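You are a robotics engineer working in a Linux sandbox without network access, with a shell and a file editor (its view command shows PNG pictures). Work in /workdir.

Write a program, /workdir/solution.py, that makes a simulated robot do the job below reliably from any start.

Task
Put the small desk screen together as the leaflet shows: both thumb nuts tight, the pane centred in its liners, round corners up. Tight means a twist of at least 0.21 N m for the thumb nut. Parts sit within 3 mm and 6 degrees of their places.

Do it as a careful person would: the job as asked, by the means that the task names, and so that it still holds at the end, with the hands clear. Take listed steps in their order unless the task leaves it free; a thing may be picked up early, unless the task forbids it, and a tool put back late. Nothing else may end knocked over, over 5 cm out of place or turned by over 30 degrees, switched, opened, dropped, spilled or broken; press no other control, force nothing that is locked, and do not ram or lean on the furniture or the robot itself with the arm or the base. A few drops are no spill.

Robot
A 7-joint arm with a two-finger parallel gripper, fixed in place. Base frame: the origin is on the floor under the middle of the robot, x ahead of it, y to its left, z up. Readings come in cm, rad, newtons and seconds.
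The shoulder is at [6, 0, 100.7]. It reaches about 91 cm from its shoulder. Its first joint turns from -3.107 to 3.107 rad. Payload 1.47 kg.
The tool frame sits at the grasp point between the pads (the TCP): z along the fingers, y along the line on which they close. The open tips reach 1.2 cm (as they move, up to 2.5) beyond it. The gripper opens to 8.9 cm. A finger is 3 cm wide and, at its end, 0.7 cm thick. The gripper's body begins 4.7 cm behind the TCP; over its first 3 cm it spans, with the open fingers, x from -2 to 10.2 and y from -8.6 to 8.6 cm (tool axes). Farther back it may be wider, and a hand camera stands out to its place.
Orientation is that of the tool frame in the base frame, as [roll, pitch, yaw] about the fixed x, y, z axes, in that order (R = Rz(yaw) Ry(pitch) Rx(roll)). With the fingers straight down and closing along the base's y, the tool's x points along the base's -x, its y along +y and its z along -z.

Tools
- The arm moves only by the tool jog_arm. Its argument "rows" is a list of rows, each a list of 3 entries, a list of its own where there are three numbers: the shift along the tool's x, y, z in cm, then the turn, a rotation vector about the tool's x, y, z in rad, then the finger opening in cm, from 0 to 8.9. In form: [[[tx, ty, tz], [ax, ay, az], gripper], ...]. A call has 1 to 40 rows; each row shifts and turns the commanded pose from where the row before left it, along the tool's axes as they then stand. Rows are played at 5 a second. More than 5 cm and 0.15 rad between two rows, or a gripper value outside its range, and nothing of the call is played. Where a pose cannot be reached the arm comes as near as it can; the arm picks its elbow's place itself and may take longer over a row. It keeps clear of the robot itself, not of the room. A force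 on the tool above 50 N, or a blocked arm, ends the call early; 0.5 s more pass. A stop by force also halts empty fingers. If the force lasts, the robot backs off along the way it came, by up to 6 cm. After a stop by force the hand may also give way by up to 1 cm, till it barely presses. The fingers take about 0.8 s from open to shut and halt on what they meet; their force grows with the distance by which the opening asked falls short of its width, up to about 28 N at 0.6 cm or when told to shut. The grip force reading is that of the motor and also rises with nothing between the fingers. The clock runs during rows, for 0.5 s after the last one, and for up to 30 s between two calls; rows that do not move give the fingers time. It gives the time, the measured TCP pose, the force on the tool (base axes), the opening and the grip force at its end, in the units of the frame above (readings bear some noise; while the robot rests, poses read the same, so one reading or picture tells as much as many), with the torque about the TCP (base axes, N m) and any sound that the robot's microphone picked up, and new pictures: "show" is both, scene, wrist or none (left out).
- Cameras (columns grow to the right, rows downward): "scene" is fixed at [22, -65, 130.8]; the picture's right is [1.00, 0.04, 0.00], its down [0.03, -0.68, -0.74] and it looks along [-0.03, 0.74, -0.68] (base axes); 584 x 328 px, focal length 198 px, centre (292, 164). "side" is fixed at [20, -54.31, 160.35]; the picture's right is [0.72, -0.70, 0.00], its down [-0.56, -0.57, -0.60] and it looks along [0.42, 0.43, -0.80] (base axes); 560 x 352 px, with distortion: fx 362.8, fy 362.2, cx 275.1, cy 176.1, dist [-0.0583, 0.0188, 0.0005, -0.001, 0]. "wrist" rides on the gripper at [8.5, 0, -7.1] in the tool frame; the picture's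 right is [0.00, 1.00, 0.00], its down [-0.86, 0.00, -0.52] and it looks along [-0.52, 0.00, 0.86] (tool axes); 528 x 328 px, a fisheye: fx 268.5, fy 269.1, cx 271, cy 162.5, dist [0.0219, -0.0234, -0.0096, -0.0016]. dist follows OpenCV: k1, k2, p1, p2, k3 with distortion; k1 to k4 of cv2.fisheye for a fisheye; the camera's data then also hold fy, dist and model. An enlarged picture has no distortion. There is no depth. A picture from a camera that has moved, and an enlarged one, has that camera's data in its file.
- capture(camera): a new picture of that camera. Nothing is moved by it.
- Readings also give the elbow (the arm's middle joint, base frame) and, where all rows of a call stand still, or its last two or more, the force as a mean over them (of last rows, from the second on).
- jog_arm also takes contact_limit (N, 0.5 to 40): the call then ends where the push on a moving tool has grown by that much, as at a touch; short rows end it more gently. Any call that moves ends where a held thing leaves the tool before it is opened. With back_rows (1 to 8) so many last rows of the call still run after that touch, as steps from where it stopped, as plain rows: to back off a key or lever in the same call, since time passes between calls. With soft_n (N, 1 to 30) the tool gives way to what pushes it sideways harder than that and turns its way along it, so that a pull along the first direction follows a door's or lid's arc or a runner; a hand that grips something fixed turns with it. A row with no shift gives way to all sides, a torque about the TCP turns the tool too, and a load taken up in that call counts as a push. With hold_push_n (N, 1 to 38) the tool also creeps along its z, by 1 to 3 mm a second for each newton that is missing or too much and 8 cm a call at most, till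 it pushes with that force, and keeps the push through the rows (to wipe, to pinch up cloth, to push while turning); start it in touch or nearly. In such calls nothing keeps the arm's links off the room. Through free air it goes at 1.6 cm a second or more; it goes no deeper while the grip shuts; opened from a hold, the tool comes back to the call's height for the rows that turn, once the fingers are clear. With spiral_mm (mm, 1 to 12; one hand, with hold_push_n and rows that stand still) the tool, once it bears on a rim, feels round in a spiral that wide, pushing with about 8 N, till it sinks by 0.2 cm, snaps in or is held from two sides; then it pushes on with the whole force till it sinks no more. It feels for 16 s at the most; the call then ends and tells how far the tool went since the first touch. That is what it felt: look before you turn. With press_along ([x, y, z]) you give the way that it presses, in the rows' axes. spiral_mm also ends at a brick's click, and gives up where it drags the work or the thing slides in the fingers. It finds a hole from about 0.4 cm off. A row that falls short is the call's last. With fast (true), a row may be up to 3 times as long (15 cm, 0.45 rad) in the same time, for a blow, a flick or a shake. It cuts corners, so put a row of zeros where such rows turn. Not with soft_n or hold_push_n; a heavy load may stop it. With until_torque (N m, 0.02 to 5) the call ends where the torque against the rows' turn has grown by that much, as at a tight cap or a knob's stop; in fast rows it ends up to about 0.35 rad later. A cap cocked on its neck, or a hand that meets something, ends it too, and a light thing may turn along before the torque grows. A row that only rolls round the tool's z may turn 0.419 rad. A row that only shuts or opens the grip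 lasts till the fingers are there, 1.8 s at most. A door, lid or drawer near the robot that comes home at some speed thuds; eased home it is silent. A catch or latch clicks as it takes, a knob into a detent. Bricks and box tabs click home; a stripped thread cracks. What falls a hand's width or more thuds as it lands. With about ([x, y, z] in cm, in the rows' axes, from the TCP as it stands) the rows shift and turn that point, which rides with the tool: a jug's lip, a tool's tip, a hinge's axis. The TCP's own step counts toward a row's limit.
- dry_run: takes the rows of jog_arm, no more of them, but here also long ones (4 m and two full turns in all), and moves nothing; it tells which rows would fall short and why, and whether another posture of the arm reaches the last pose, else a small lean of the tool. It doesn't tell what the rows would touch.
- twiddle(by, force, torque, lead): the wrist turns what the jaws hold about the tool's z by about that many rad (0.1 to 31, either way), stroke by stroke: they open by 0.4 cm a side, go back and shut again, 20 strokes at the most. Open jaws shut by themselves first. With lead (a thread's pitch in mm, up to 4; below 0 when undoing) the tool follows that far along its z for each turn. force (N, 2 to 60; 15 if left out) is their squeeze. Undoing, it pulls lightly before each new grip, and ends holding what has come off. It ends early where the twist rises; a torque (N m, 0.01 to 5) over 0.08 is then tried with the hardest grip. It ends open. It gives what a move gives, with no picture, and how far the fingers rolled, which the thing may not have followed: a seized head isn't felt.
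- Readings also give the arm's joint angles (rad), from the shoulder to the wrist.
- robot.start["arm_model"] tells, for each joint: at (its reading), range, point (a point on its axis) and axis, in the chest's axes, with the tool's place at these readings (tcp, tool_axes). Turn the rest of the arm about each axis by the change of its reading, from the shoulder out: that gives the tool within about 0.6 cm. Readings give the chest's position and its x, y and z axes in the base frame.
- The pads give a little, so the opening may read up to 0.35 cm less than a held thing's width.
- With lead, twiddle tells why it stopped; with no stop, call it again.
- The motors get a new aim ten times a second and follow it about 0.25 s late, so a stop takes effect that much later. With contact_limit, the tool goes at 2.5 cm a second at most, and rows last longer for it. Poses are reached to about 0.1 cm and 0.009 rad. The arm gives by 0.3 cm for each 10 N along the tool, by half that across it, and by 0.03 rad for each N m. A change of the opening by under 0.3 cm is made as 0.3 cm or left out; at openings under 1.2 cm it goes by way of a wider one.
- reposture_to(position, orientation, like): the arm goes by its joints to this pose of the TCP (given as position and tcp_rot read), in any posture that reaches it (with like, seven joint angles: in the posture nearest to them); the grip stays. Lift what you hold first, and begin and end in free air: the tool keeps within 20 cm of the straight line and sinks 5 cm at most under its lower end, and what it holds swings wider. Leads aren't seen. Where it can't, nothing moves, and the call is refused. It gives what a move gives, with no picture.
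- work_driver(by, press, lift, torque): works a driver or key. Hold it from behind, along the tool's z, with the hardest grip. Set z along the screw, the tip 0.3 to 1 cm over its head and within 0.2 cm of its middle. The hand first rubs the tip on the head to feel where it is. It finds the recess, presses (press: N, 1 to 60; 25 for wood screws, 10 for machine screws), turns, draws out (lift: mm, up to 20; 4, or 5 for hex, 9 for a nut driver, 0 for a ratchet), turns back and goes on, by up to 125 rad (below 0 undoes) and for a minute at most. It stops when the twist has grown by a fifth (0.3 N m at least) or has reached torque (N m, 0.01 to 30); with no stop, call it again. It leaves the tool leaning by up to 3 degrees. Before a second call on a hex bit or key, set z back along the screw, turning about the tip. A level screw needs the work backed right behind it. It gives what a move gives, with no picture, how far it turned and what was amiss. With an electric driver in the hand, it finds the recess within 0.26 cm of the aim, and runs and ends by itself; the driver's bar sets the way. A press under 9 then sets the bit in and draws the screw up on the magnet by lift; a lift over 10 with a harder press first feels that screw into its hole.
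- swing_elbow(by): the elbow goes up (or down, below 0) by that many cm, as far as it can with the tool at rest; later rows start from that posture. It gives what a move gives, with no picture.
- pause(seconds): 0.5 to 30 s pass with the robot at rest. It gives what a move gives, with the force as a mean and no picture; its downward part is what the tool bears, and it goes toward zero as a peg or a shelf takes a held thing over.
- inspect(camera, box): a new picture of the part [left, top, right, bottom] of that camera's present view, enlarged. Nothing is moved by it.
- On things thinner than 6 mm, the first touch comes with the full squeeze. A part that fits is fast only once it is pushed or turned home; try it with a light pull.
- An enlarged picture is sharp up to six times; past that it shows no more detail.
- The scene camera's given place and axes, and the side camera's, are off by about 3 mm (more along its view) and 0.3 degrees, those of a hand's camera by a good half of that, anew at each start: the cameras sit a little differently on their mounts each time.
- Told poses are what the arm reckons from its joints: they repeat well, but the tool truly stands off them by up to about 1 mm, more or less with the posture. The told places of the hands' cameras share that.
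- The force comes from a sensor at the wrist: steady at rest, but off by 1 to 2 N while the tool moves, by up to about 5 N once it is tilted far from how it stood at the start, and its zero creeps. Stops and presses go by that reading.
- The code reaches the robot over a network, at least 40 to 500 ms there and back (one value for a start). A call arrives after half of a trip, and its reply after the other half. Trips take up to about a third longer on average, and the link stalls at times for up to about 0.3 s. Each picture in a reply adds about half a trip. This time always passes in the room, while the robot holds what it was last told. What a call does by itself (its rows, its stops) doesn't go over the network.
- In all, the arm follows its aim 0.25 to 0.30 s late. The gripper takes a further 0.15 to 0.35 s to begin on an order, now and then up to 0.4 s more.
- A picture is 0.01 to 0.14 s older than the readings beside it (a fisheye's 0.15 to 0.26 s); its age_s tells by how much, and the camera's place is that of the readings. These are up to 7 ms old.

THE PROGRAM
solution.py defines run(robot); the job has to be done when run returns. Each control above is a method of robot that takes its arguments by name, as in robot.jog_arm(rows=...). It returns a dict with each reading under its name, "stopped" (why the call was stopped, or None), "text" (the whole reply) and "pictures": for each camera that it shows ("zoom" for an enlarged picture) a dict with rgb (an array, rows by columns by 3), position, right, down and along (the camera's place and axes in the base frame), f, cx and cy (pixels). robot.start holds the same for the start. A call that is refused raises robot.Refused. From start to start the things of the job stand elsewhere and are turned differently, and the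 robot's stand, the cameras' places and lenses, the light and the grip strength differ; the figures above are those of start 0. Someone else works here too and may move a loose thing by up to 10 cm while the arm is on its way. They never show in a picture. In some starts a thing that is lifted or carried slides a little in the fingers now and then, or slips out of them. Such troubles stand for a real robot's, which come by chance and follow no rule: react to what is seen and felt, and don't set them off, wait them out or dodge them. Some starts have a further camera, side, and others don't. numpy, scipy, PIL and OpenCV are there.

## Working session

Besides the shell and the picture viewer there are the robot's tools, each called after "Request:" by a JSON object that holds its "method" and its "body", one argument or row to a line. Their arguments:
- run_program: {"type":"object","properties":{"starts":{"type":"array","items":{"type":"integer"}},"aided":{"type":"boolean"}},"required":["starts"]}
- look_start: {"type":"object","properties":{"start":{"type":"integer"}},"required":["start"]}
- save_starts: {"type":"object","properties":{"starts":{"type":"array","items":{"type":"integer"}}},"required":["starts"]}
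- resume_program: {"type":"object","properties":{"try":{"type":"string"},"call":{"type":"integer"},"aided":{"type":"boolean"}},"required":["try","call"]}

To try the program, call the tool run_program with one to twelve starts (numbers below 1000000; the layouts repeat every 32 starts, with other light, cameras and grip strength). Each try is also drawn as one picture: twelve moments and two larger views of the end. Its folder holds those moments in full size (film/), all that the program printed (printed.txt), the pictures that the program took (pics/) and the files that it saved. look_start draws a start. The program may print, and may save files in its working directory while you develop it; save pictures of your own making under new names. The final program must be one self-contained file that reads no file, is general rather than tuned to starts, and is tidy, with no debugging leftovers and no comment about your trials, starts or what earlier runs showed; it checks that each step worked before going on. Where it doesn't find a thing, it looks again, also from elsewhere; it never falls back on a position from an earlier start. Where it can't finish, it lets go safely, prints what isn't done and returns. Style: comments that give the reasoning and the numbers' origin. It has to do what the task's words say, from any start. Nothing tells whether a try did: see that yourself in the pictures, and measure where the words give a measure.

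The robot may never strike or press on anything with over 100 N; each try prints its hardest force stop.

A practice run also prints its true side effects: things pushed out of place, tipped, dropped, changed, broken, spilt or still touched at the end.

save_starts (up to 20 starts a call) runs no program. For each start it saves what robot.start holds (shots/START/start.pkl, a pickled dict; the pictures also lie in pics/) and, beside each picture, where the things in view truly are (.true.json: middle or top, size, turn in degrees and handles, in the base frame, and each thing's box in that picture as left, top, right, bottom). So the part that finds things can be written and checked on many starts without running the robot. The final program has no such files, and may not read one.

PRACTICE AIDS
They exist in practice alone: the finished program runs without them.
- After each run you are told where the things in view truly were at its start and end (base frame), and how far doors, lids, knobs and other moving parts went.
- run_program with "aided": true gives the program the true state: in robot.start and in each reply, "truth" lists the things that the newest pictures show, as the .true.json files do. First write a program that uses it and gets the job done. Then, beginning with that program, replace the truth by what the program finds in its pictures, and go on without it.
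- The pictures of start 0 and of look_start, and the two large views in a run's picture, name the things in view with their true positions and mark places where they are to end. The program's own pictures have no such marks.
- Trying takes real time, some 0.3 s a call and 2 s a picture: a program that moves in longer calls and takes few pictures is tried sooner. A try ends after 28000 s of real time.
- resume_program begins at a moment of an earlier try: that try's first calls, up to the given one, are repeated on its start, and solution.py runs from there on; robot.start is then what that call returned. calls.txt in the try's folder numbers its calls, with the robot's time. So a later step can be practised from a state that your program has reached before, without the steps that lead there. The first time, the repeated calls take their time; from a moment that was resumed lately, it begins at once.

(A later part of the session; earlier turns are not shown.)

```bash
cd /workdir && wc -l src/*.py && cat src/a_geom.py src/c_arm.py
```

```text
  273 src/a_geom.py
  253 src/b_vision.py
  184 src/c_arm.py
  266 src/d_scene.py
  608 src/e_job.py
 1584 total
"""Puts the desk screen together in the leaflet's order: clamps, thumb nuts, liners, pane.

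Things are found with the hand's camera alone, by fitting the edges of their shapes to its pictures.
That camera sits up to 4 mm off its told place, more than the fits allow. So a held part and the place
where it goes are both measured with the hand turned the same way, and the error cancels. Each part is
lowered by feel, let go and looked at, and put right if need be. Lengths are in cm.
"""
import contextlib
import functools
import itertools

import cv2
import numpy as np
from scipy.spatial import ConvexHull
from scipy.spatial.transform import Rotation


class Trouble(Exception):
    """A step did not work; the message says what was seen or felt."""


# ------------------------------------------------------------------ poses (4 x 4, cm)

UP, DOWN, LEVEL = np.array([0, 0, 1.0]), np.array([0, 0, -1.0]), np.eye(3)[:2]
QUARTER, FULL = np.pi / 2, 2 * np.pi


def pose(shift=(0, 0, 0), turn=(0, 0, 0)):
    """The pose with this origin, turned by this rotation vector."""
    T = np.eye(4)
    T[:3, :3] = Rotation.from_rotvec(turn).as_matrix()
    T[:3, 3] = shift
    return T


def flat(x, y, z, yaw):
    return pose((x, y, z), (0, 0, yaw))


def raised(T, height):
    return pose((0, 0, height)) @ T


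def swung(T, point, turn):
    """T turned about a point by a rotation vector, both of the base frame."""
    return pose(point, turn) @ pose(-np.asarray(point)) @ T


def inv(T):
    return np.linalg.inv(T)


def carry(T, points):
    return np.asarray(points, float) @ T[:3, :3].T + T[:3, 3]


def rotvec(R):
    return Rotation.from_matrix(R[:3, :3]).as_rotvec()


def heading(R):
    """The part of a rotation that is about the vertical."""
    return np.arctan2(R[1, 0] - R[0, 1], R[0, 0] + R[1, 1])


def lean(T):
    """Angle between a pose's z axis and the vertical."""
    return np.arccos(np.clip(T[2, 2], -1, 1))


def wrap(angle):
    return (angle + np.pi) % (2 * np.pi) - np.pi


def norm(v, axis=None):
    return np.linalg.norm(v, axis=axis)


# ------------------------------------------------------------------ shapes

def box(x0, x1, y0, y1, z0, z1):
    return np.array([[x, y, z] for x in (x0, x1) for y in (y0, y1) for z in (z0, z1)], float)


def prism(half_width, profile):
    """A (y, z) profile drawn out along x."""
    return np.array([[x, y, z] for x in (-half_width, half_width) for y, z in profile], float)


def circle(radius, z, centre=(0, 0), n=24):
    a = np.arange(n) * 2 * np.pi / n
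    return np.c_[centre[0] + radius * np.cos(a), centre[1] + radius * np.sin(a), np.full(n, z)]


class Shape:
    """A rigid thing as a union of convex solids, with sample points along its edges.

    `rims` are (points, normal) pairs: the mouths of holes, which show as edges on a face.
    """

    def __init__(self, name, solids, rims=(), spacing=0.15):
        self.name = name
        self.solids = [np.asarray(s, float) for s in solids]
        self.corners = np.vstack(self.solids)
        self.middle = (self.corners.min(0) + self.corners.max(0)) / 2
        self.radius = norm(self.corners - self.middle, 1).max()
        self.planes, edges = [], []
        for solid in self.solids:
            hull = ConvexHull(solid)
            self.planes.append(np.unique(hull.equations.round(5), axis=0))
            for f, (corners, neighbours) in enumerate(zip(hull.simplices, hull.neighbors)):
                for k, g in enumerate(neighbours):
                    n1, n2 = hull.equations[f, :3], hull.equations[g, :3]
                    if g > f and n1 @ n2 < 0.9995:
                        edges.append((*solid[np.delete(corners, k)], n1, n2, n1 @ n2 < 0.8))
        for points, normal in rims:
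            edges += [(a, b, normal, normal, True) for a, b in zip(points, np.roll(points, 1, 0))]
        rows = []
        for a, b, n1, n2, sharp in edges:
            count = max(1, round(norm(b - a) / spacing))
            rows += [np.r_[a + (b - a) * (k + 0.5) / count, (b - a) / norm(b - a), n1, n2, sharp]
                     for k in range(count)]
        rows = np.array(rows)
        rows = rows[~self._seam(rows)]
        self.points, self.tangents = rows[:, 0:3], rows[:, 3:6]
        self.sides, self.sharp = (rows[:, 6:9], rows[:, 9:12]), rows[:, 12] > 0

    def _seam(self, rows):
        """Where two solids meet flush the union has no edge: half a ring round it is inside."""
        n1, n2 = rows[:, 6:9], rows[:, 9:12]
        across = np.cross(rows[:, 3:6], n1)
        angles = (np.arange(24) + 0.5) * np.pi / 12
        inside = np.mean([self.distance(rows[:, :3] + 0.02 * (np.cos(a) * n1 + np.sin(a) * across)) < 0
                          for a in angles], 0)
        bent = (n1 * n2).sum(1) < 0.8
        return (inside > 0.95) | (bent & (abs(inside - 0.5) < 0.03))

    def distance(self, points):
        """How far points lie outside the shape at least; below 0 inside it."""
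        return np.min([(points @ p[:, :3].T + p[:, 3]).max(1) for p in self.planes], 0)

    def frame(self, T, margin):
        """The corners of a box round the shape at pose T, `margin` wider on each side."""
        low, high = self.corners.min(0) - (margin, margin, 0), self.corners.max(0) + margin
        return carry(T, box(*np.c_[low, high].ravel()))

    def lying(self, turn):
        """The pose in which the shape, turned so, lies on the plane z = 0, its middle over the origin."""
        T = pose(turn=turn)
        return pose(-np.r_[carry(T, self.middle)[:2], carry(T, self.corners)[:, 2].min()]) @ T

    def hides(self, points, eye, margin):
        """Which sight lines from `points` to `eye` pass through the shape, grown by `margin`."""
        hidden = np.zeros(len(points), bool)
        for p in self.planes:
            rate = (eye - points) @ p[:, :3].T
            cut = -(points @ p[:, :3].T + p[:, 3] - margin) / np.where(abs(rate) < 1e-9, 1e-9, rate)
            enter = np.where(rate <= -1e-9, cut, 0).max(1).clip(0)
            leave = np.where(rate > -1e-9, cut, 1).min(1).clip(max=1)
            hidden |= enter < leave
        return hidden

    def outline(self, eye):
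        """Indices of the edge samples that show from `eye` (given in the shape's frame)."""
        front1, front2 = (((eye - self.points) * n).sum(1) > 0 for n in self.sides)
        chosen = np.flatnonzero((front1 != front2) | (front1 & self.sharp))
        return chosen[~self.hides(self.points[chosen], eye, -0.02)]


# The sizes below were measured on the parts, by fitting these shapes to enlarged pictures
# from all round; the outer sizes agree with the listed ones. z = 0 is the underside.

# Clamp: origin in the hole, y from the hole to the slot, x along the slot.
FLANGE, SLOT_Y, SLOT_FLOOR, CLAMP_TOP = 0.8, 5.8, 2.8, 6.4
CLAMP = Shape(
    "clamp",
    [box(-1.69, 1.69, -1.39, 8.0, 0, 0.78), box(-1.64, 1.64, 5.07, 6.53, 0.78, 2.77)]
    + [[[sx * w, SLOT_Y + sy * y, z] for sx in (-1, 1)
        for w, y, z in ((1.64, 0.73, 0.78), (1.64, 2.18, 0.78), (1.385, 0.73, 6.38), (1.385, 1.275, 6.38))]
       for sy in (-1, 1)]
    + [box(sx * 1.17, sx * 1.39, SLOT_Y + sy * 0.47, SLOT_Y + sy * 0.73, 2.77, 5.79)
       for sx in (-1, 1) for sy in (-1, 1)],
    rims=[(circle(0.485, 0.78, n=40), UP), (circle(0.485, 0, n=40), DOWN)])

# Thumb nut: a knurled disc on a collar.
NUT_TOP = 1.6
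NUT = Shape(
    "thumb nut",
    [np.vstack([circle(1.41, 0.5, n=40), circle(1.41, 1.5, n=40), circle(1.31, NUT_TOP, n=40)]),
     np.vstack([circle(0.9, 0), circle(0.9, 0.5)])],
    rims=[(circle(0.43, NUT_TOP, n=40), UP), (circle(1.31, NUT_TOP, n=40), UP),
          (circle(0.43, 0, n=40), DOWN)], spacing=0.25)

# Liner: a U along x with a thick, flared lip on each wall.
LINER_TOP, LINER_FLOOR = 4.52, 0.36
LINER = Shape(
    "liner",
    [prism(1.1, [(s * y, z) for s in (-1, 1) for y, z in ((0.51, 0), (0.675, 0.165), (0.675, LINER_FLOOR))])]
    + [box(-1.1, 1.1, s * 0.333, s * 0.675, LINER_FLOOR, 3.69) for s in (-1, 1)]
    + [prism(1.1, [(s * 0.333, 3.69), (s * 0.95, 3.69), (s * 0.95, LINER_TOP), (s * 0.55, LINER_TOP),
                   (s * 0.333, 4.15)]) for s in (-1, 1)], spacing=0.12)

# The fingers squash it by 4 % of its length.
PINCHED_LINER = Shape("liner", [solid * (0.96, 1, 1) for solid in LINER.solids], spacing=0.12)

# Foot plate: x along it, the studs at -y, two guide ribs behind each stud.
PLATE_TOP, STUD_X, STUD_Y = 0.6, 10.0, -3.39
SEATS = [flat(s * STUD_X, STUD_Y, PLATE_TOP, 0) for s in (-1, 1)]
STUD_TOP = 2.2
PIN = np.vstack([circle(0.4, 0), circle(0.4, 2.03), circle(0.3, STUD_TOP)])
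PLATE = Shape(
    "foot plate",
    [box(-16.96, 16.96, -5.87, 5.87, 0, PLATE_TOP)] + [carry(seat, PIN) for seat in SEATS]
    + [carry(seat, box(s * 1.84, s * 2.17, 3.64, 7.86, 0, 0.27)) for seat in SEATS for s in (-1, 1)],
    spacing=0.3)

# The part of a stud that stands out of a clamp, in the clamp's frame.
STUD = Shape("stud", [np.maximum(PIN, (-1, -1, FLANGE))], spacing=0.08)

# Pane: x along it, origin in the middle of its lower edge, the round corners on top.
PANE_HALF, PANE_TOP, PANE_ROUND = 15.0, 17.0, 3.0
PANE_SIDE = [(PANE_HALF, 0)] + [(PANE_HALF - PANE_ROUND * (1 - np.cos(a)), PANE_TOP - PANE_ROUND * (1 - np.sin(a)))
                                for a in np.linspace(0, np.pi / 2, 9)]
PANE = Shape("pane", [[[s * x, y, z] for s in (-1, 1) for y in (-0.3, 0.3) for x, z in PANE_SIDE]], spacing=0.4)

# Tray: only its rim is fitted.
TRAY_FLOOR = 0.4
TRAY = Shape("tray", [box(-12, 12, -11, 11, 0, 1.1)], spacing=0.5)

# The ways in which the small parts can lie, upright first: on the broad faces of their hulls. With
# each goes the turn about the vertical after which it looks the same again.
RESTS = {shape: [(shape.lying(turn), period) for turn, period in ways] for shape, ways in {
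    CLAMP: [((0, 0, 0), FULL), ((0, 1.62, 0), FULL), ((0, -1.62, 0), FULL), ((-1.73, 0, 0), FULL),
            ((2.38, 0, 0), FULL)],
    NUT: [((0, 0, 0), 0), ((QUARTER, 0, 0), FULL), ((np.pi, 0, 0), 0)],
    LINER: [((0, 0, 0), np.pi), ((1.49, 0, 0), FULL), ((0, QUARTER, 0), FULL), ((np.pi, 0, 0), np.pi)],
}.items()}


def joined(name, parts):
    """(shape, pose) pairs as one shape."""
    return Shape(name, [carry(T, solid) for shape, T in parts for solid in shape.solids], spacing=0.25)


def fingertip(width):
    """How far the tips reach beyond the TCP: they swing on 5.5 cm links, from 1.2 to 2.5 cm."""
    return np.sqrt(5.5 ** 2 - (width / 2 - 0.9) ** 2) - 3.0


@functools.lru_cache
def fingers(width):
    """The two fingers with their knuckles, in the tool frame."""
    tip, inner = fingertip(width), width / 2
    sections = [(0.75, 1.55, tip), (1.4, 1.6, tip - 3.5), (2.1, 1.9, tip - 4.6), (4.5, 1.9, tip - 7.5)]
    return Shape("fingers", [[[sx * half, side * (inner + y), z] for thick, half, z in pair
                              for sx in (-1, 1) for y in (0, thick)]
                             for pair in zip(sections, sections[1:]) for side in (-1, 1)], spacing=1.0)


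# The gripper's body with the camera on its +x side, and the forearm's end behind it.
BODY = Shape("hand", [box(-2, 2, -8.6, 8.6, -7.7, -4.7), box(-4.5, 4.5, -6, 6, -25, -7.7),
                      box(0, 10.5, -4.5, 4.5, -12, -4.7)], spacing=1.0)


def lowest(shape, T):
    return carry(T, shape.corners)[:, 2].min()


def grasp(tips, side, width, tilt=0.0):
    """The tool's pose in a part's frame: fingers down with their tips at `tips`, the camera toward
    the bearing `side`. A `tilt` above 0 leans the hand over to the camera's side."""
    return (pose(tips, UP * side) @ pose(turn=(np.pi, 0, 0)) @ pose(turn=(0, -tilt, 0))
            @ pose((0, 0, -fingertip(width))))


# ------------------------------------------------------------------ the arm

OPEN = 8.9


class Arm:
    """Moves the tool to poses of the base frame and takes pictures with the hand's camera."""

    def __init__(self, robot):
        self.robot = robot
        self.opening = OPEN
        self.note(robot.start)
        self.aim = self.tool.copy()
        self.lens = Picture(robot.start["pictures"]["wrist"])
        self.mount = inv(self.tool) @ self.lens.pose
        model = robot.start["arm_model"]
        joints, tcp = np.array(model["point"]), np.array(model["tcp"])
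        self.shoulder = np.array(robot.start["chest position"]) + joints[1]
        self.span = norm(joints[3] - joints[1]) + norm(joints[5] - joints[3])
        wrist = np.array(model["tool_axes"]) @ (joints[5] - tcp)
        self.wrist_aside, self.wrist_back = norm(wrist[:2]), -wrist[2]

    def note(self, reply):
        self.reply = reply
        self.tool = np.eye(4)
        self.tool[:3, :3] = Rotation.from_euler("xyz", reply["tcp_rot"]).as_matrix()
        self.tool[:3, 3] = reply["position"]
        self.width = reply["width"]
        self.force = np.array(reply["wrist_force"], float)
        return reply

    def spare(self, T):
        """Reach left over at a pose (cm). The wrist circles the tool's axis, and takes the
        place on that circle that is nearest to the shoulder."""
        s = carry(inv(T), self.shoulder)
        return self.span - np.hypot(norm(s[:2]) - self.wrist_aside, s[2] + self.wrist_back)

    def wind(self, T):
        """The last joint's angle from its end of travel, 0 to 2 pi. It is the side of the tool on
        which the elbow lies, and that stands about 25 cm above the shoulder."""
        elbow = carry(inv(T), self.shoulder + 25 * UP)
        return np.arctan2(elbow[1], elbow[0]) % FULL

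    def bearing(self, T):
        return np.arctan2(T[1, 3] - self.shoulder[1], T[0, 3] - self.shoulder[0])

    def reaches(self, T, lift, spare=0.7):
        """Whether a pose, and the place `lift` above it, are in reach with room for corrections."""
        return min(self.spare(T), self.spare(raised(T, lift))) > spare

    def leaning(self, T, point, lift):
        """T leaned toward the robot about `point`, as little as its reach needs and 0.1 rad at most."""
        axis = pose(turn=UP * self.bearing(T))[:3, 1]
        poses = [swung(T, point, -axis * tilt) for tilt in np.arange(0, 0.101, 0.005)]
        return next((T for T in poses if self.reaches(T, lift, 0.45)), poses[-1])

    def within_reach(self, T, spare):
        """T drawn in toward the robot, on its level, until that much reach is left over."""
        inward = pose(-0.1 * np.array([np.cos(self.bearing(T)), np.sin(self.bearing(T)), 0]))
        for _ in range(400):
            if self.spare(T) >= spare:
                break
            T = inward @ T
        return T

    def path(self, start, goal, step, wind=None):
        """Poses on the way to `goal`, straight as far as the reach allows, with a soft start and stop.

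        The hand turns the way round that keeps the last joint in its range, or that arrives at
        `wind`. A small turn may overrun the range; the arm makes up for that with its elbow.
        """
        now = np.pi - self.reply["joint angles"][6]
        now += wrap(self.wind(start) - now)
        if wind is None:
            turn = wrap(self.wind(goal) - now)
            wind = now + turn if abs(turn) < 0.3 and abs(now + turn - np.pi) < np.pi + 0.3 else self.wind(goal)
        rough = wind - now + wrap(self.bearing(goal) - self.bearing(start))
        yaw = rough + wrap(heading(goal @ inv(start)) - rough)
        tilt = rotvec(inv(start) @ pose(turn=(0, 0, -yaw)) @ goal)
        shift = goal[:3, 3] - start[:3, 3]
        # 0.11 rad a row, sped up by 0.3 in mid-way, stays under the limit of 0.15 rad.
        count = int(np.ceil(max(norm(shift) / step, (abs(yaw) + norm(tilt)) / 0.11, 1)))
        spare = min(1.0, self.spare(start), self.spare(goal)) - 0.05
        poses = []
        for t in np.arange(1, count + 1) / count:
            t -= 0.3 * np.sin(2 * np.pi * t) / (2 * np.pi)
            T = pose(turn=(0, 0, yaw * t)) @ start @ pose(turn=tilt * t)
            T[:3, 3] = start[:3, 3] + shift * t
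            poses.append(self.within_reach(T, spare))
        return poses

    def play(self, poses, **options):
        """Plays a list of poses. True if all were played, False if a touch ended it."""
        for first in range(0, len(poses), 40):
            rows = []
            for T in poses[first:first + 40]:
                row = inv(self.aim) @ T
                rows.append([row[:3, 3].tolist(), rotvec(row).tolist(), self.opening])
                self.aim = T
            reply = self.note(self.robot.jog_arm(rows=rows, **options))
            if "out of reach" in reply["text"]:
                self.aim = self.tool.copy()
                raise Trouble("the arm fell short of a pose")
            if reply["stopped"]:
                self.aim = self.tool.copy()
                if "left the tool" in reply["stopped"]:
                    raise Trouble("the part slipped out of the fingers")
                return False
        return True

    def move(self, goal, via=(), wind=None, guard=None):
        """A move through free air; with `guard` it is slow, and a push of that many N ends it."""
        options = {"contact_limit": guard} if guard else {}
        for T in [*via, goal]:
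            if self.spare(T) < 0.15:
                raise Trouble("a pose is out of reach")
            poses = self.path(self.aim, T, 0.5 if guard else 3.0, wind)
            if not self.play(poses + poses[-1:] * (T is goal), **options):
                raise Trouble("a move was stopped: %s" % self.reply["stopped"])
        # Rows are relative, so keep the reckoned aim tied to the readings. These scatter round
        # the aim by up to 0.1 cm; only a part of so small a difference is taken over.
        off = inv(self.aim) @ self.tool
        part = 1.0 if norm(off[:3, 3]) > 0.25 or norm(rotvec(off)) > 0.02 else 0.25
        self.aim = self.aim @ pose(part * off[:3, 3], part * rotvec(off))

    def settle(self, goal, point):
        """Comes closer to `goal` than a plain move: `point` (tool frame) to within 0.3 mm sideways.

        The arm ignores steps under 0.1 cm, so each correction is made as a hop from above.
        """
        wanted = carry(goal, point)
        self.move(raised(goal, 0.25), guard=8)
        self.play([pose(wanted - carry(raised(self.tool, -0.25), point)) @ raised(self.aim, -0.25)] * 2)
        for _ in range(3):
            miss, turn = wanted - carry(self.tool, point), rotvec(goal @ inv(self.tool))
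            log('   settle', miss, np.degrees(turn))  # DEV
            if norm(miss[:2]) < 0.03 and abs(turn[2]) < 0.004:
                break
            aim = swung(pose(0.7 * miss) @ self.aim, wanted, 0.7 * turn)
            self.play([raised(aim, 0.25), aim, aim])

    def feel(self, depth, limit):
        """Goes down by `depth`, or until it is pushed back by `limit` N; short rows stop gently."""
        count = int(np.ceil(depth / 0.15))
        self.play([raised(self.aim, -depth * k / count) for k in range(1, count + 1)], contact_limit=limit)

    def spiral(self, push, width):
        """Feels round on a rim, `width` mm wide, until the held part sinks; then pushes it home."""
        down = self.tool[:3, :3].T @ DOWN
        self.note(self.robot.jog_arm(rows=[[[0, 0, 0], [0, 0, 0], self.opening]] * 10, hold_push_n=push,
                                     spiral_mm=width, press_along=down.tolist()))
        self.aim = self.tool.copy()

    def grip(self, opening):
        self.opening = float(opening)
        self.play([self.aim] * 2)
        return self.width

    def rise(self, height, guard=None):
        """Goes straight up by `height`, or as far as the reach allows."""
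        while height > 0.2 and self.spare(raised(self.aim, height)) < 0.3:
            height -= 0.2
        if height > 0.2:
            self.move(raised(self.aim, height), guard=guard)

    def picture(self, points=None, blockers=()):
        """The hand camera's whole view, or the part of it round `points`, enlarged."""
        if points is None:
            data = self.robot.capture(camera="wrist")["pictures"]["wrist"]
        else:
            pixels = self.lens.project(points, self.tool @ self.mount)
            low, high = pixels.min(0), pixels.max(0)
            # 88 px is a sixth of the width, past which enlarging shows no more.
            half = np.clip((high - low).max() / 2, 44, self.lens.size.min() // 2)
            middle = np.clip((low + high) / 2, half, self.lens.size - half)
            frame = [int(v) for v in (*(middle - half), *(middle + half))]
            data = self.robot.inspect(camera="wrist", box=frame)["pictures"]["zoom"]
        picture = Picture(data, blockers)
        picture.tool = picture.pose @ inv(self.mount)
        picture.width = self.width  # DEV
        picture.cover(fingers(round(self.width, 1)), picture.tool)
        return picture
```

```bash
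cd /workdir && cat src/d_scene.py
```

```text
# ------------------------------------------------------------------ finding things

DESK = 75.0
# How far a fit may stray from its start (cm, rad): a thing on a level top, and one that may lie askew.
RESTING = (2, 2, 0.25, 0.004, 0.004, 0.3)
FALLEN = (1, 1, 0.5, 0.08, 0.08, 0.3)
# Shares of an outline that lie on edges: a right fit has 0.8 to 1, a chance one seldom over 0.65.
LIKELY, SURE, VERY_SURE = 0.55, 0.68, 0.78


class Thing:
    def __init__(self, shape, T):
        self.shape, self.pose = shape, T
        self.middle = carry(T, shape.middle)


def search_step(shape):
    """The scan's step for a small part: about as wide as the gaps between its edges."""
    return 0.6 if shape is CLAMP else 0.3


class Scene:
    """What is known of the desk, and the ways to look at it and to move over it."""

    def __init__(self, arm):
        self.arm = arm
        self.plate = self.tray = self.pane = None
        self.backdrop = np.inf
        self.loose = []
        self.mounted = []  # (shape, pose on the plate)
        self.placed = None  # a part that was put in and has yet to pass its check
        self.load = None  # its pose is that of the tool in the held part's frame
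        self.last_place = None  # of the part that was last missed or let go

    def assembly(self):
        return joined(PLATE.name, [(PLATE, np.eye(4))] + self.mounted)

    def unmounted(self):
        held = self.load is not None and self.load.shape is PANE
        return [thing for thing in (*self.loose, self.placed, None if held else self.pane) if thing]

    def known(self):
        things = self.unmounted()
        if self.plate is not None:
            things += [Thing(shape, self.plate @ T) for shape, T in [(PLATE, np.eye(4))] + self.mounted]
        return things

    # ---- moving about

    def hand(self, tool, opening):
        """The shapes that move with the tool, each with its pose."""
        shapes = [(fingers(round(opening, 1)), tool), (BODY, tool)]
        return shapes + [(self.load.shape, tool @ inv(self.load.pose))] if self.load else shapes

    def room(self, tool, opening, but=None):
        """Distance from the hand at this pose, with its load, to the nearest known thing."""
        points = [carry(thing.pose, thing.shape.points[::3]) for thing in self.known()
                  if thing is not but and norm(thing.middle - tool[:3, 3]) < thing.shape.radius + 25]
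        if not points:
            return np.inf
        return min(shape.distance(carry(inv(T), np.vstack(points))).min() for shape, T in self.hand(tool, opening))

    def in_front(self, tool):
        """Whether the hand stays clear of the leaflet and the other things behind the work."""
        return carry(tool, BODY.corners)[:, 0].max() < self.backdrop

    def travel(self, goal, wind=None):
        """Goes to `goal` up, across and down.

        A load is carried as low as the things on the way allow, where a fall harms least: 2.5 cm clears
        the tray's rim and the plate, 9.5 cm the clamps with their liners, and 22.5 cm the pane.
        """
        arm = self.arm
        for height in (2.5, 5.5, 9.5, 22.5) if self.load else (9.5, 22.5):
            ends = []
            for T in (arm.aim, goal):
                low = min(lowest(*part) for part in self.hand(T, arm.width))
                ends.append(arm.within_reach(raised(T, max(0, DESK + height - low)), 0.4))
            if min(self.room(T, arm.width) for T in arm.path(*ends, 2.0, wind)) > 0.8:
                break
        if self.load: log('   carry at', height)  # DEV
        if norm(ends[0][:3, 3] - arm.aim[:3, 3]) > 0.3:
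            arm.move(ends[0])
        arm.move(ends[1], wind=wind)
        if norm(ends[1][:3, 3] - goal[:3, 3]) > 0.1:
            arm.move(goal, guard=8)

    def view(self, target, distance, side=None, slant=0.0):
        """Aims the camera at `target` from the bearing `side`, `slant` off the vertical.

        It looks from nearer to the robot where that is out of reach, and from higher where there is no room.
        """
        arm = self.arm
        arm.opening = OPEN
        outward = arm.bearing(pose(target))
        way = pose(turn=UP * (outward if side is None else side))
        eye = target + carry(way, (distance * np.sin(slant), 0, distance * np.cos(slant)))
        for _ in range(60):
            along = (target - eye) / norm(target - eye)
            right = np.cross(along, way[:3, 0])
            right /= norm(right)
            camera = pose(eye)
            camera[:3, :3] = np.c_[right, np.cross(along, right), along]
            tool = camera @ inv(arm.mount)
            if arm.spare(tool) < 1.0:
                eye = eye - (np.cos(outward), np.sin(outward), 0.3)
            elif self.room(tool, OPEN) < 2.0:
                eye = eye + 2 * UP
            else:
                break
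        self.travel(tool)

    def picture(self, points=None, blockers=()):
        """A picture, with what the hand holds among the things that hide others."""
        return self.arm.picture(points, [*blockers, *self.hand(self.arm.tool, OPEN)[2:]])

    # ---- the big things

    def sweep(self):
        """Wide pictures of the desk within reach, each with the middle of what it shows.

        Some look across from the side, since the upright pane is only a line from above.
        """
        for bearing, across in ((0, 0), (-0.65, 1), (0.5, 0), (-0.4, 0), (0.6, -1), (-0.9, 1), (0, 1), (0.9, 0)):
            reach = 70 if across else 57
            target = np.r_[self.arm.shoulder[:2] + reach * np.array([np.cos(bearing), np.sin(bearing)]), DESK]
            if across:
                self.view(target + 6 * UP, 42, bearing + across * 2.2, 0.65)
            else:
                self.view(target, 42)
            yield target, self.picture()

    def find_big(self, *shapes):
        """Poses of big things; each is found in a wide picture and confirmed from another place."""
        found = {}
        for target, wide in self.sweep():
            for shape in shapes:
                if shape in found:
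                    continue
                turns = np.pi if shape in (TRAY, PANE) else FULL
                # The pane's rack holds it 1.2 cm over the desk, and the plate has 0.2 cm feet.
                rest = pose(UP * {PANE: 1.2, TRAY: 0}.get(shape, 0.2))
                fit = search(shape, [rest], [wide], target, (28, 34), 1.5, turns, RESTING, 6)[0]
                show(shape.name, wide, (shape, fit))  # DEV
                if fit.share > SURE:
                    fit = self.confirm(shape, fit.pose)
                    if fit.share > VERY_SURE:
                        found[shape] = fit.pose
            if len(found) == len(shapes):
                return [found[shape] for shape in shapes]
        raise Trouble("not found: " + ", ".join(shape.name for shape in shapes if shape not in found))

    def facing(self, T):
        """The bearing of that side of an upright pane which is turned to the robot's front."""
        front = np.r_[self.arm.shoulder[:2] + (30, 0), 0] - T[:3, 3]
        return heading(T) + QUARTER * np.sign(T[:2, 1] @ front[:2])

    def confirm(self, shape, T):
        """The fit of a big thing near the pose T, in a closer picture."""
        if shape is PANE:
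            self.view(carry(T, shape.middle), 34, self.facing(T), 0.7)
        else:
            self.view(carry(T, shape.middle), 33)
        picture = self.picture(shape.frame(T, 1.5),
                               [(thing.shape, thing.pose) for thing in self.unmounted() if thing.shape is not shape])
        starts = turned(shape, T, [-0.04, 0, 0.04] + [np.pi] * (shape not in (TRAY, PANE)))
        fit = locate(shape, starts, [picture], grid(picture.sight_axes(T), (1.7, 1.7, 0.9), 0.4), 0.4, RESTING)
        show(shape.name, picture, (shape, fit))  # DEV
        return fit

    def find_again(self, shape, T):
        """The pose of a big thing that stood at T and may have been moved since."""
        fit = self.confirm(shape, T)
        return fit.pose if fit.share > VERY_SURE else self.find_big(shape)[0]

    def survey(self):
        """Finds the plate, the pane, and the tray with the small parts on it."""
        self.plate, tray, pane = self.find_big(PLATE, TRAY, PANE)
        self.pane = Thing(PANE, pane)
        # The plate's small details tell the desk's height, as the camera sees it, better than the rim does.
        self.tray = flat(*tray[:2, 3], self.plate[2, 3] - 0.2 + TRAY_FLOOR, heading(tray))
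        self.last_place = self.tray[:3, 3]
        # The leaflet's stand begins 13 to 15 cm behind the plate's middle.
        self.backdrop = self.plate[0, 3] + 14
        self.view(self.tray[:3, 3], 30)
        picture = self.picture(TRAY.frame(self.tray, 1))
        for shape, ((upright, period), *_) in RESTS.items():
            fits = search(shape, [upright], [picture], self.tray[:3, 3], (14, 14), search_step(shape), period, RESTING)
            show(shape.name, picture, *[(shape, f) for f in fits[:2]])  # DEV
            self.loose += [Thing(shape, fit.pose) for fit in fits[:2] if fit.share > SURE]

    # ---- small parts that were moved or have fallen

    def next_loose(self, shape):
        """A loose part of this shape. One that is missing is looked for first: it may lie in the way."""
        if sum(thing.shape is shape for thing in self.known()) < 2:
            self.hunt(shape)
        for thing in self.loose:
            if thing.shape is shape:
                return thing
        raise Trouble("no %s was found" % shape.name)

    def hunt(self, shape):
        examined = []
        for place in self.sightings(shape):
            if all(norm((place - other)[:2]) > 2 for other in examined):
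                examined.append(place)
                fit = self.examine(shape, place)
                if fit and fit.share > SURE:
                    # So small a lean is the fit's own error.
                    T = flat(*fit.pose[:3, 3], heading(fit.pose)) if lean(fit.pose) < 0.06 else fit.pose
                    self.loose.insert(0, Thing(shape, T))
                    return

    def sightings(self, shape):
        """Places where a part may lie: its last one, then whatever looks like it in views of 28 cm
        squares round there, of the tray and the plate, and farther and farther off."""
        near = self.last_place
        yield near
        rings = [near + circle(radius, 0, n=n) for radius, n in ((18, 5), (36, 9))]
        for x, y, _ in (near, self.tray[:3, 3], self.plate[:3, 3], *rings[0], *rings[1]):
            centre = np.array([x, y, self.tray[2, 3]])
            # The desk's front edge lies some 20 cm before the plate, so 35 cm before the backdrop.
            if not self.backdrop - 40 < x < self.backdrop:
                continue
            self.view(centre, 30)
            picture = self.picture(centre + box(-14, 14, -14, 14, 0, 1))
            for rests in (RESTS[shape][:1], RESTS[shape][1:]):
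                fits = self.unknown(shape, [picture], centre, 14, rests)
                show('hunt', picture, *[(shape, f) for f in fits[:2]])  # DEV
                yield from (carry(fit.pose, shape.middle) for fit in fits[:2] if fit.share > LIKELY)

    def unknown(self, shape, pictures, centre, span, rests):
        """Fits round `centre`, the best first, but for those of parts that are known already."""
        fits = [fit for rest, period in rests
                for fit in search(shape, [rest], pictures, centre, (span, span), search_step(shape), period,
                                  FALLEN, 2 + span // 2)]
        twins = [thing.middle for thing in self.known() if thing.shape is shape]
        return sorted((fit for fit in fits
                       if all(norm((carry(fit.pose, shape.middle) - twin)[:2]) > 1.3 for twin in twins)),
                      key=lambda fit: -fit.share)

    def examine(self, shape, place):
        """The best fit within 4 cm of a place, in close pictures from the left and the right.

        The two views tell the height, too: the part may lie on the desk, the tray, the plate or a
        clamp's flange, or stand on a stud or in a slot.
        """
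        centre = np.r_[place[:2], self.tray[2, 3]]
        near = [(thing.shape, thing.pose) for thing in self.known()
                if thing.shape is not PLATE and norm(thing.middle - centre) < 12]
        pictures = []
        for side in (QUARTER, -QUARTER):
            # At this slant, that of the camera on its mount, the fingers point straight down.
            self.view(centre + UP, 24, self.arm.bearing(pose(centre)) + side, 0.54)
            reach = 4 + shape.radius
            pictures.append(self.picture(centre + box(-reach, reach, -reach, reach, 0, 4), near))
        rests = [(raised(rest, height), period) for rest, period in RESTS[shape] for height in (-0.1, 0.7)]
        if norm((centre - self.plate[:3, 3])[:2]) < PLATE.radius:
            upright, period = RESTS[shape][0]
            rests += [(raised(upright, height), period) for height in (1.4, 2.1, 3.2, 5.0, 6.2)]
        fits = self.unknown(shape, pictures, centre, 4, rests)
        for picture in pictures: show('examine', picture, *[(shape, f) for f in fits[:1]])  # DEV
        return fits[0] if fits else None
```

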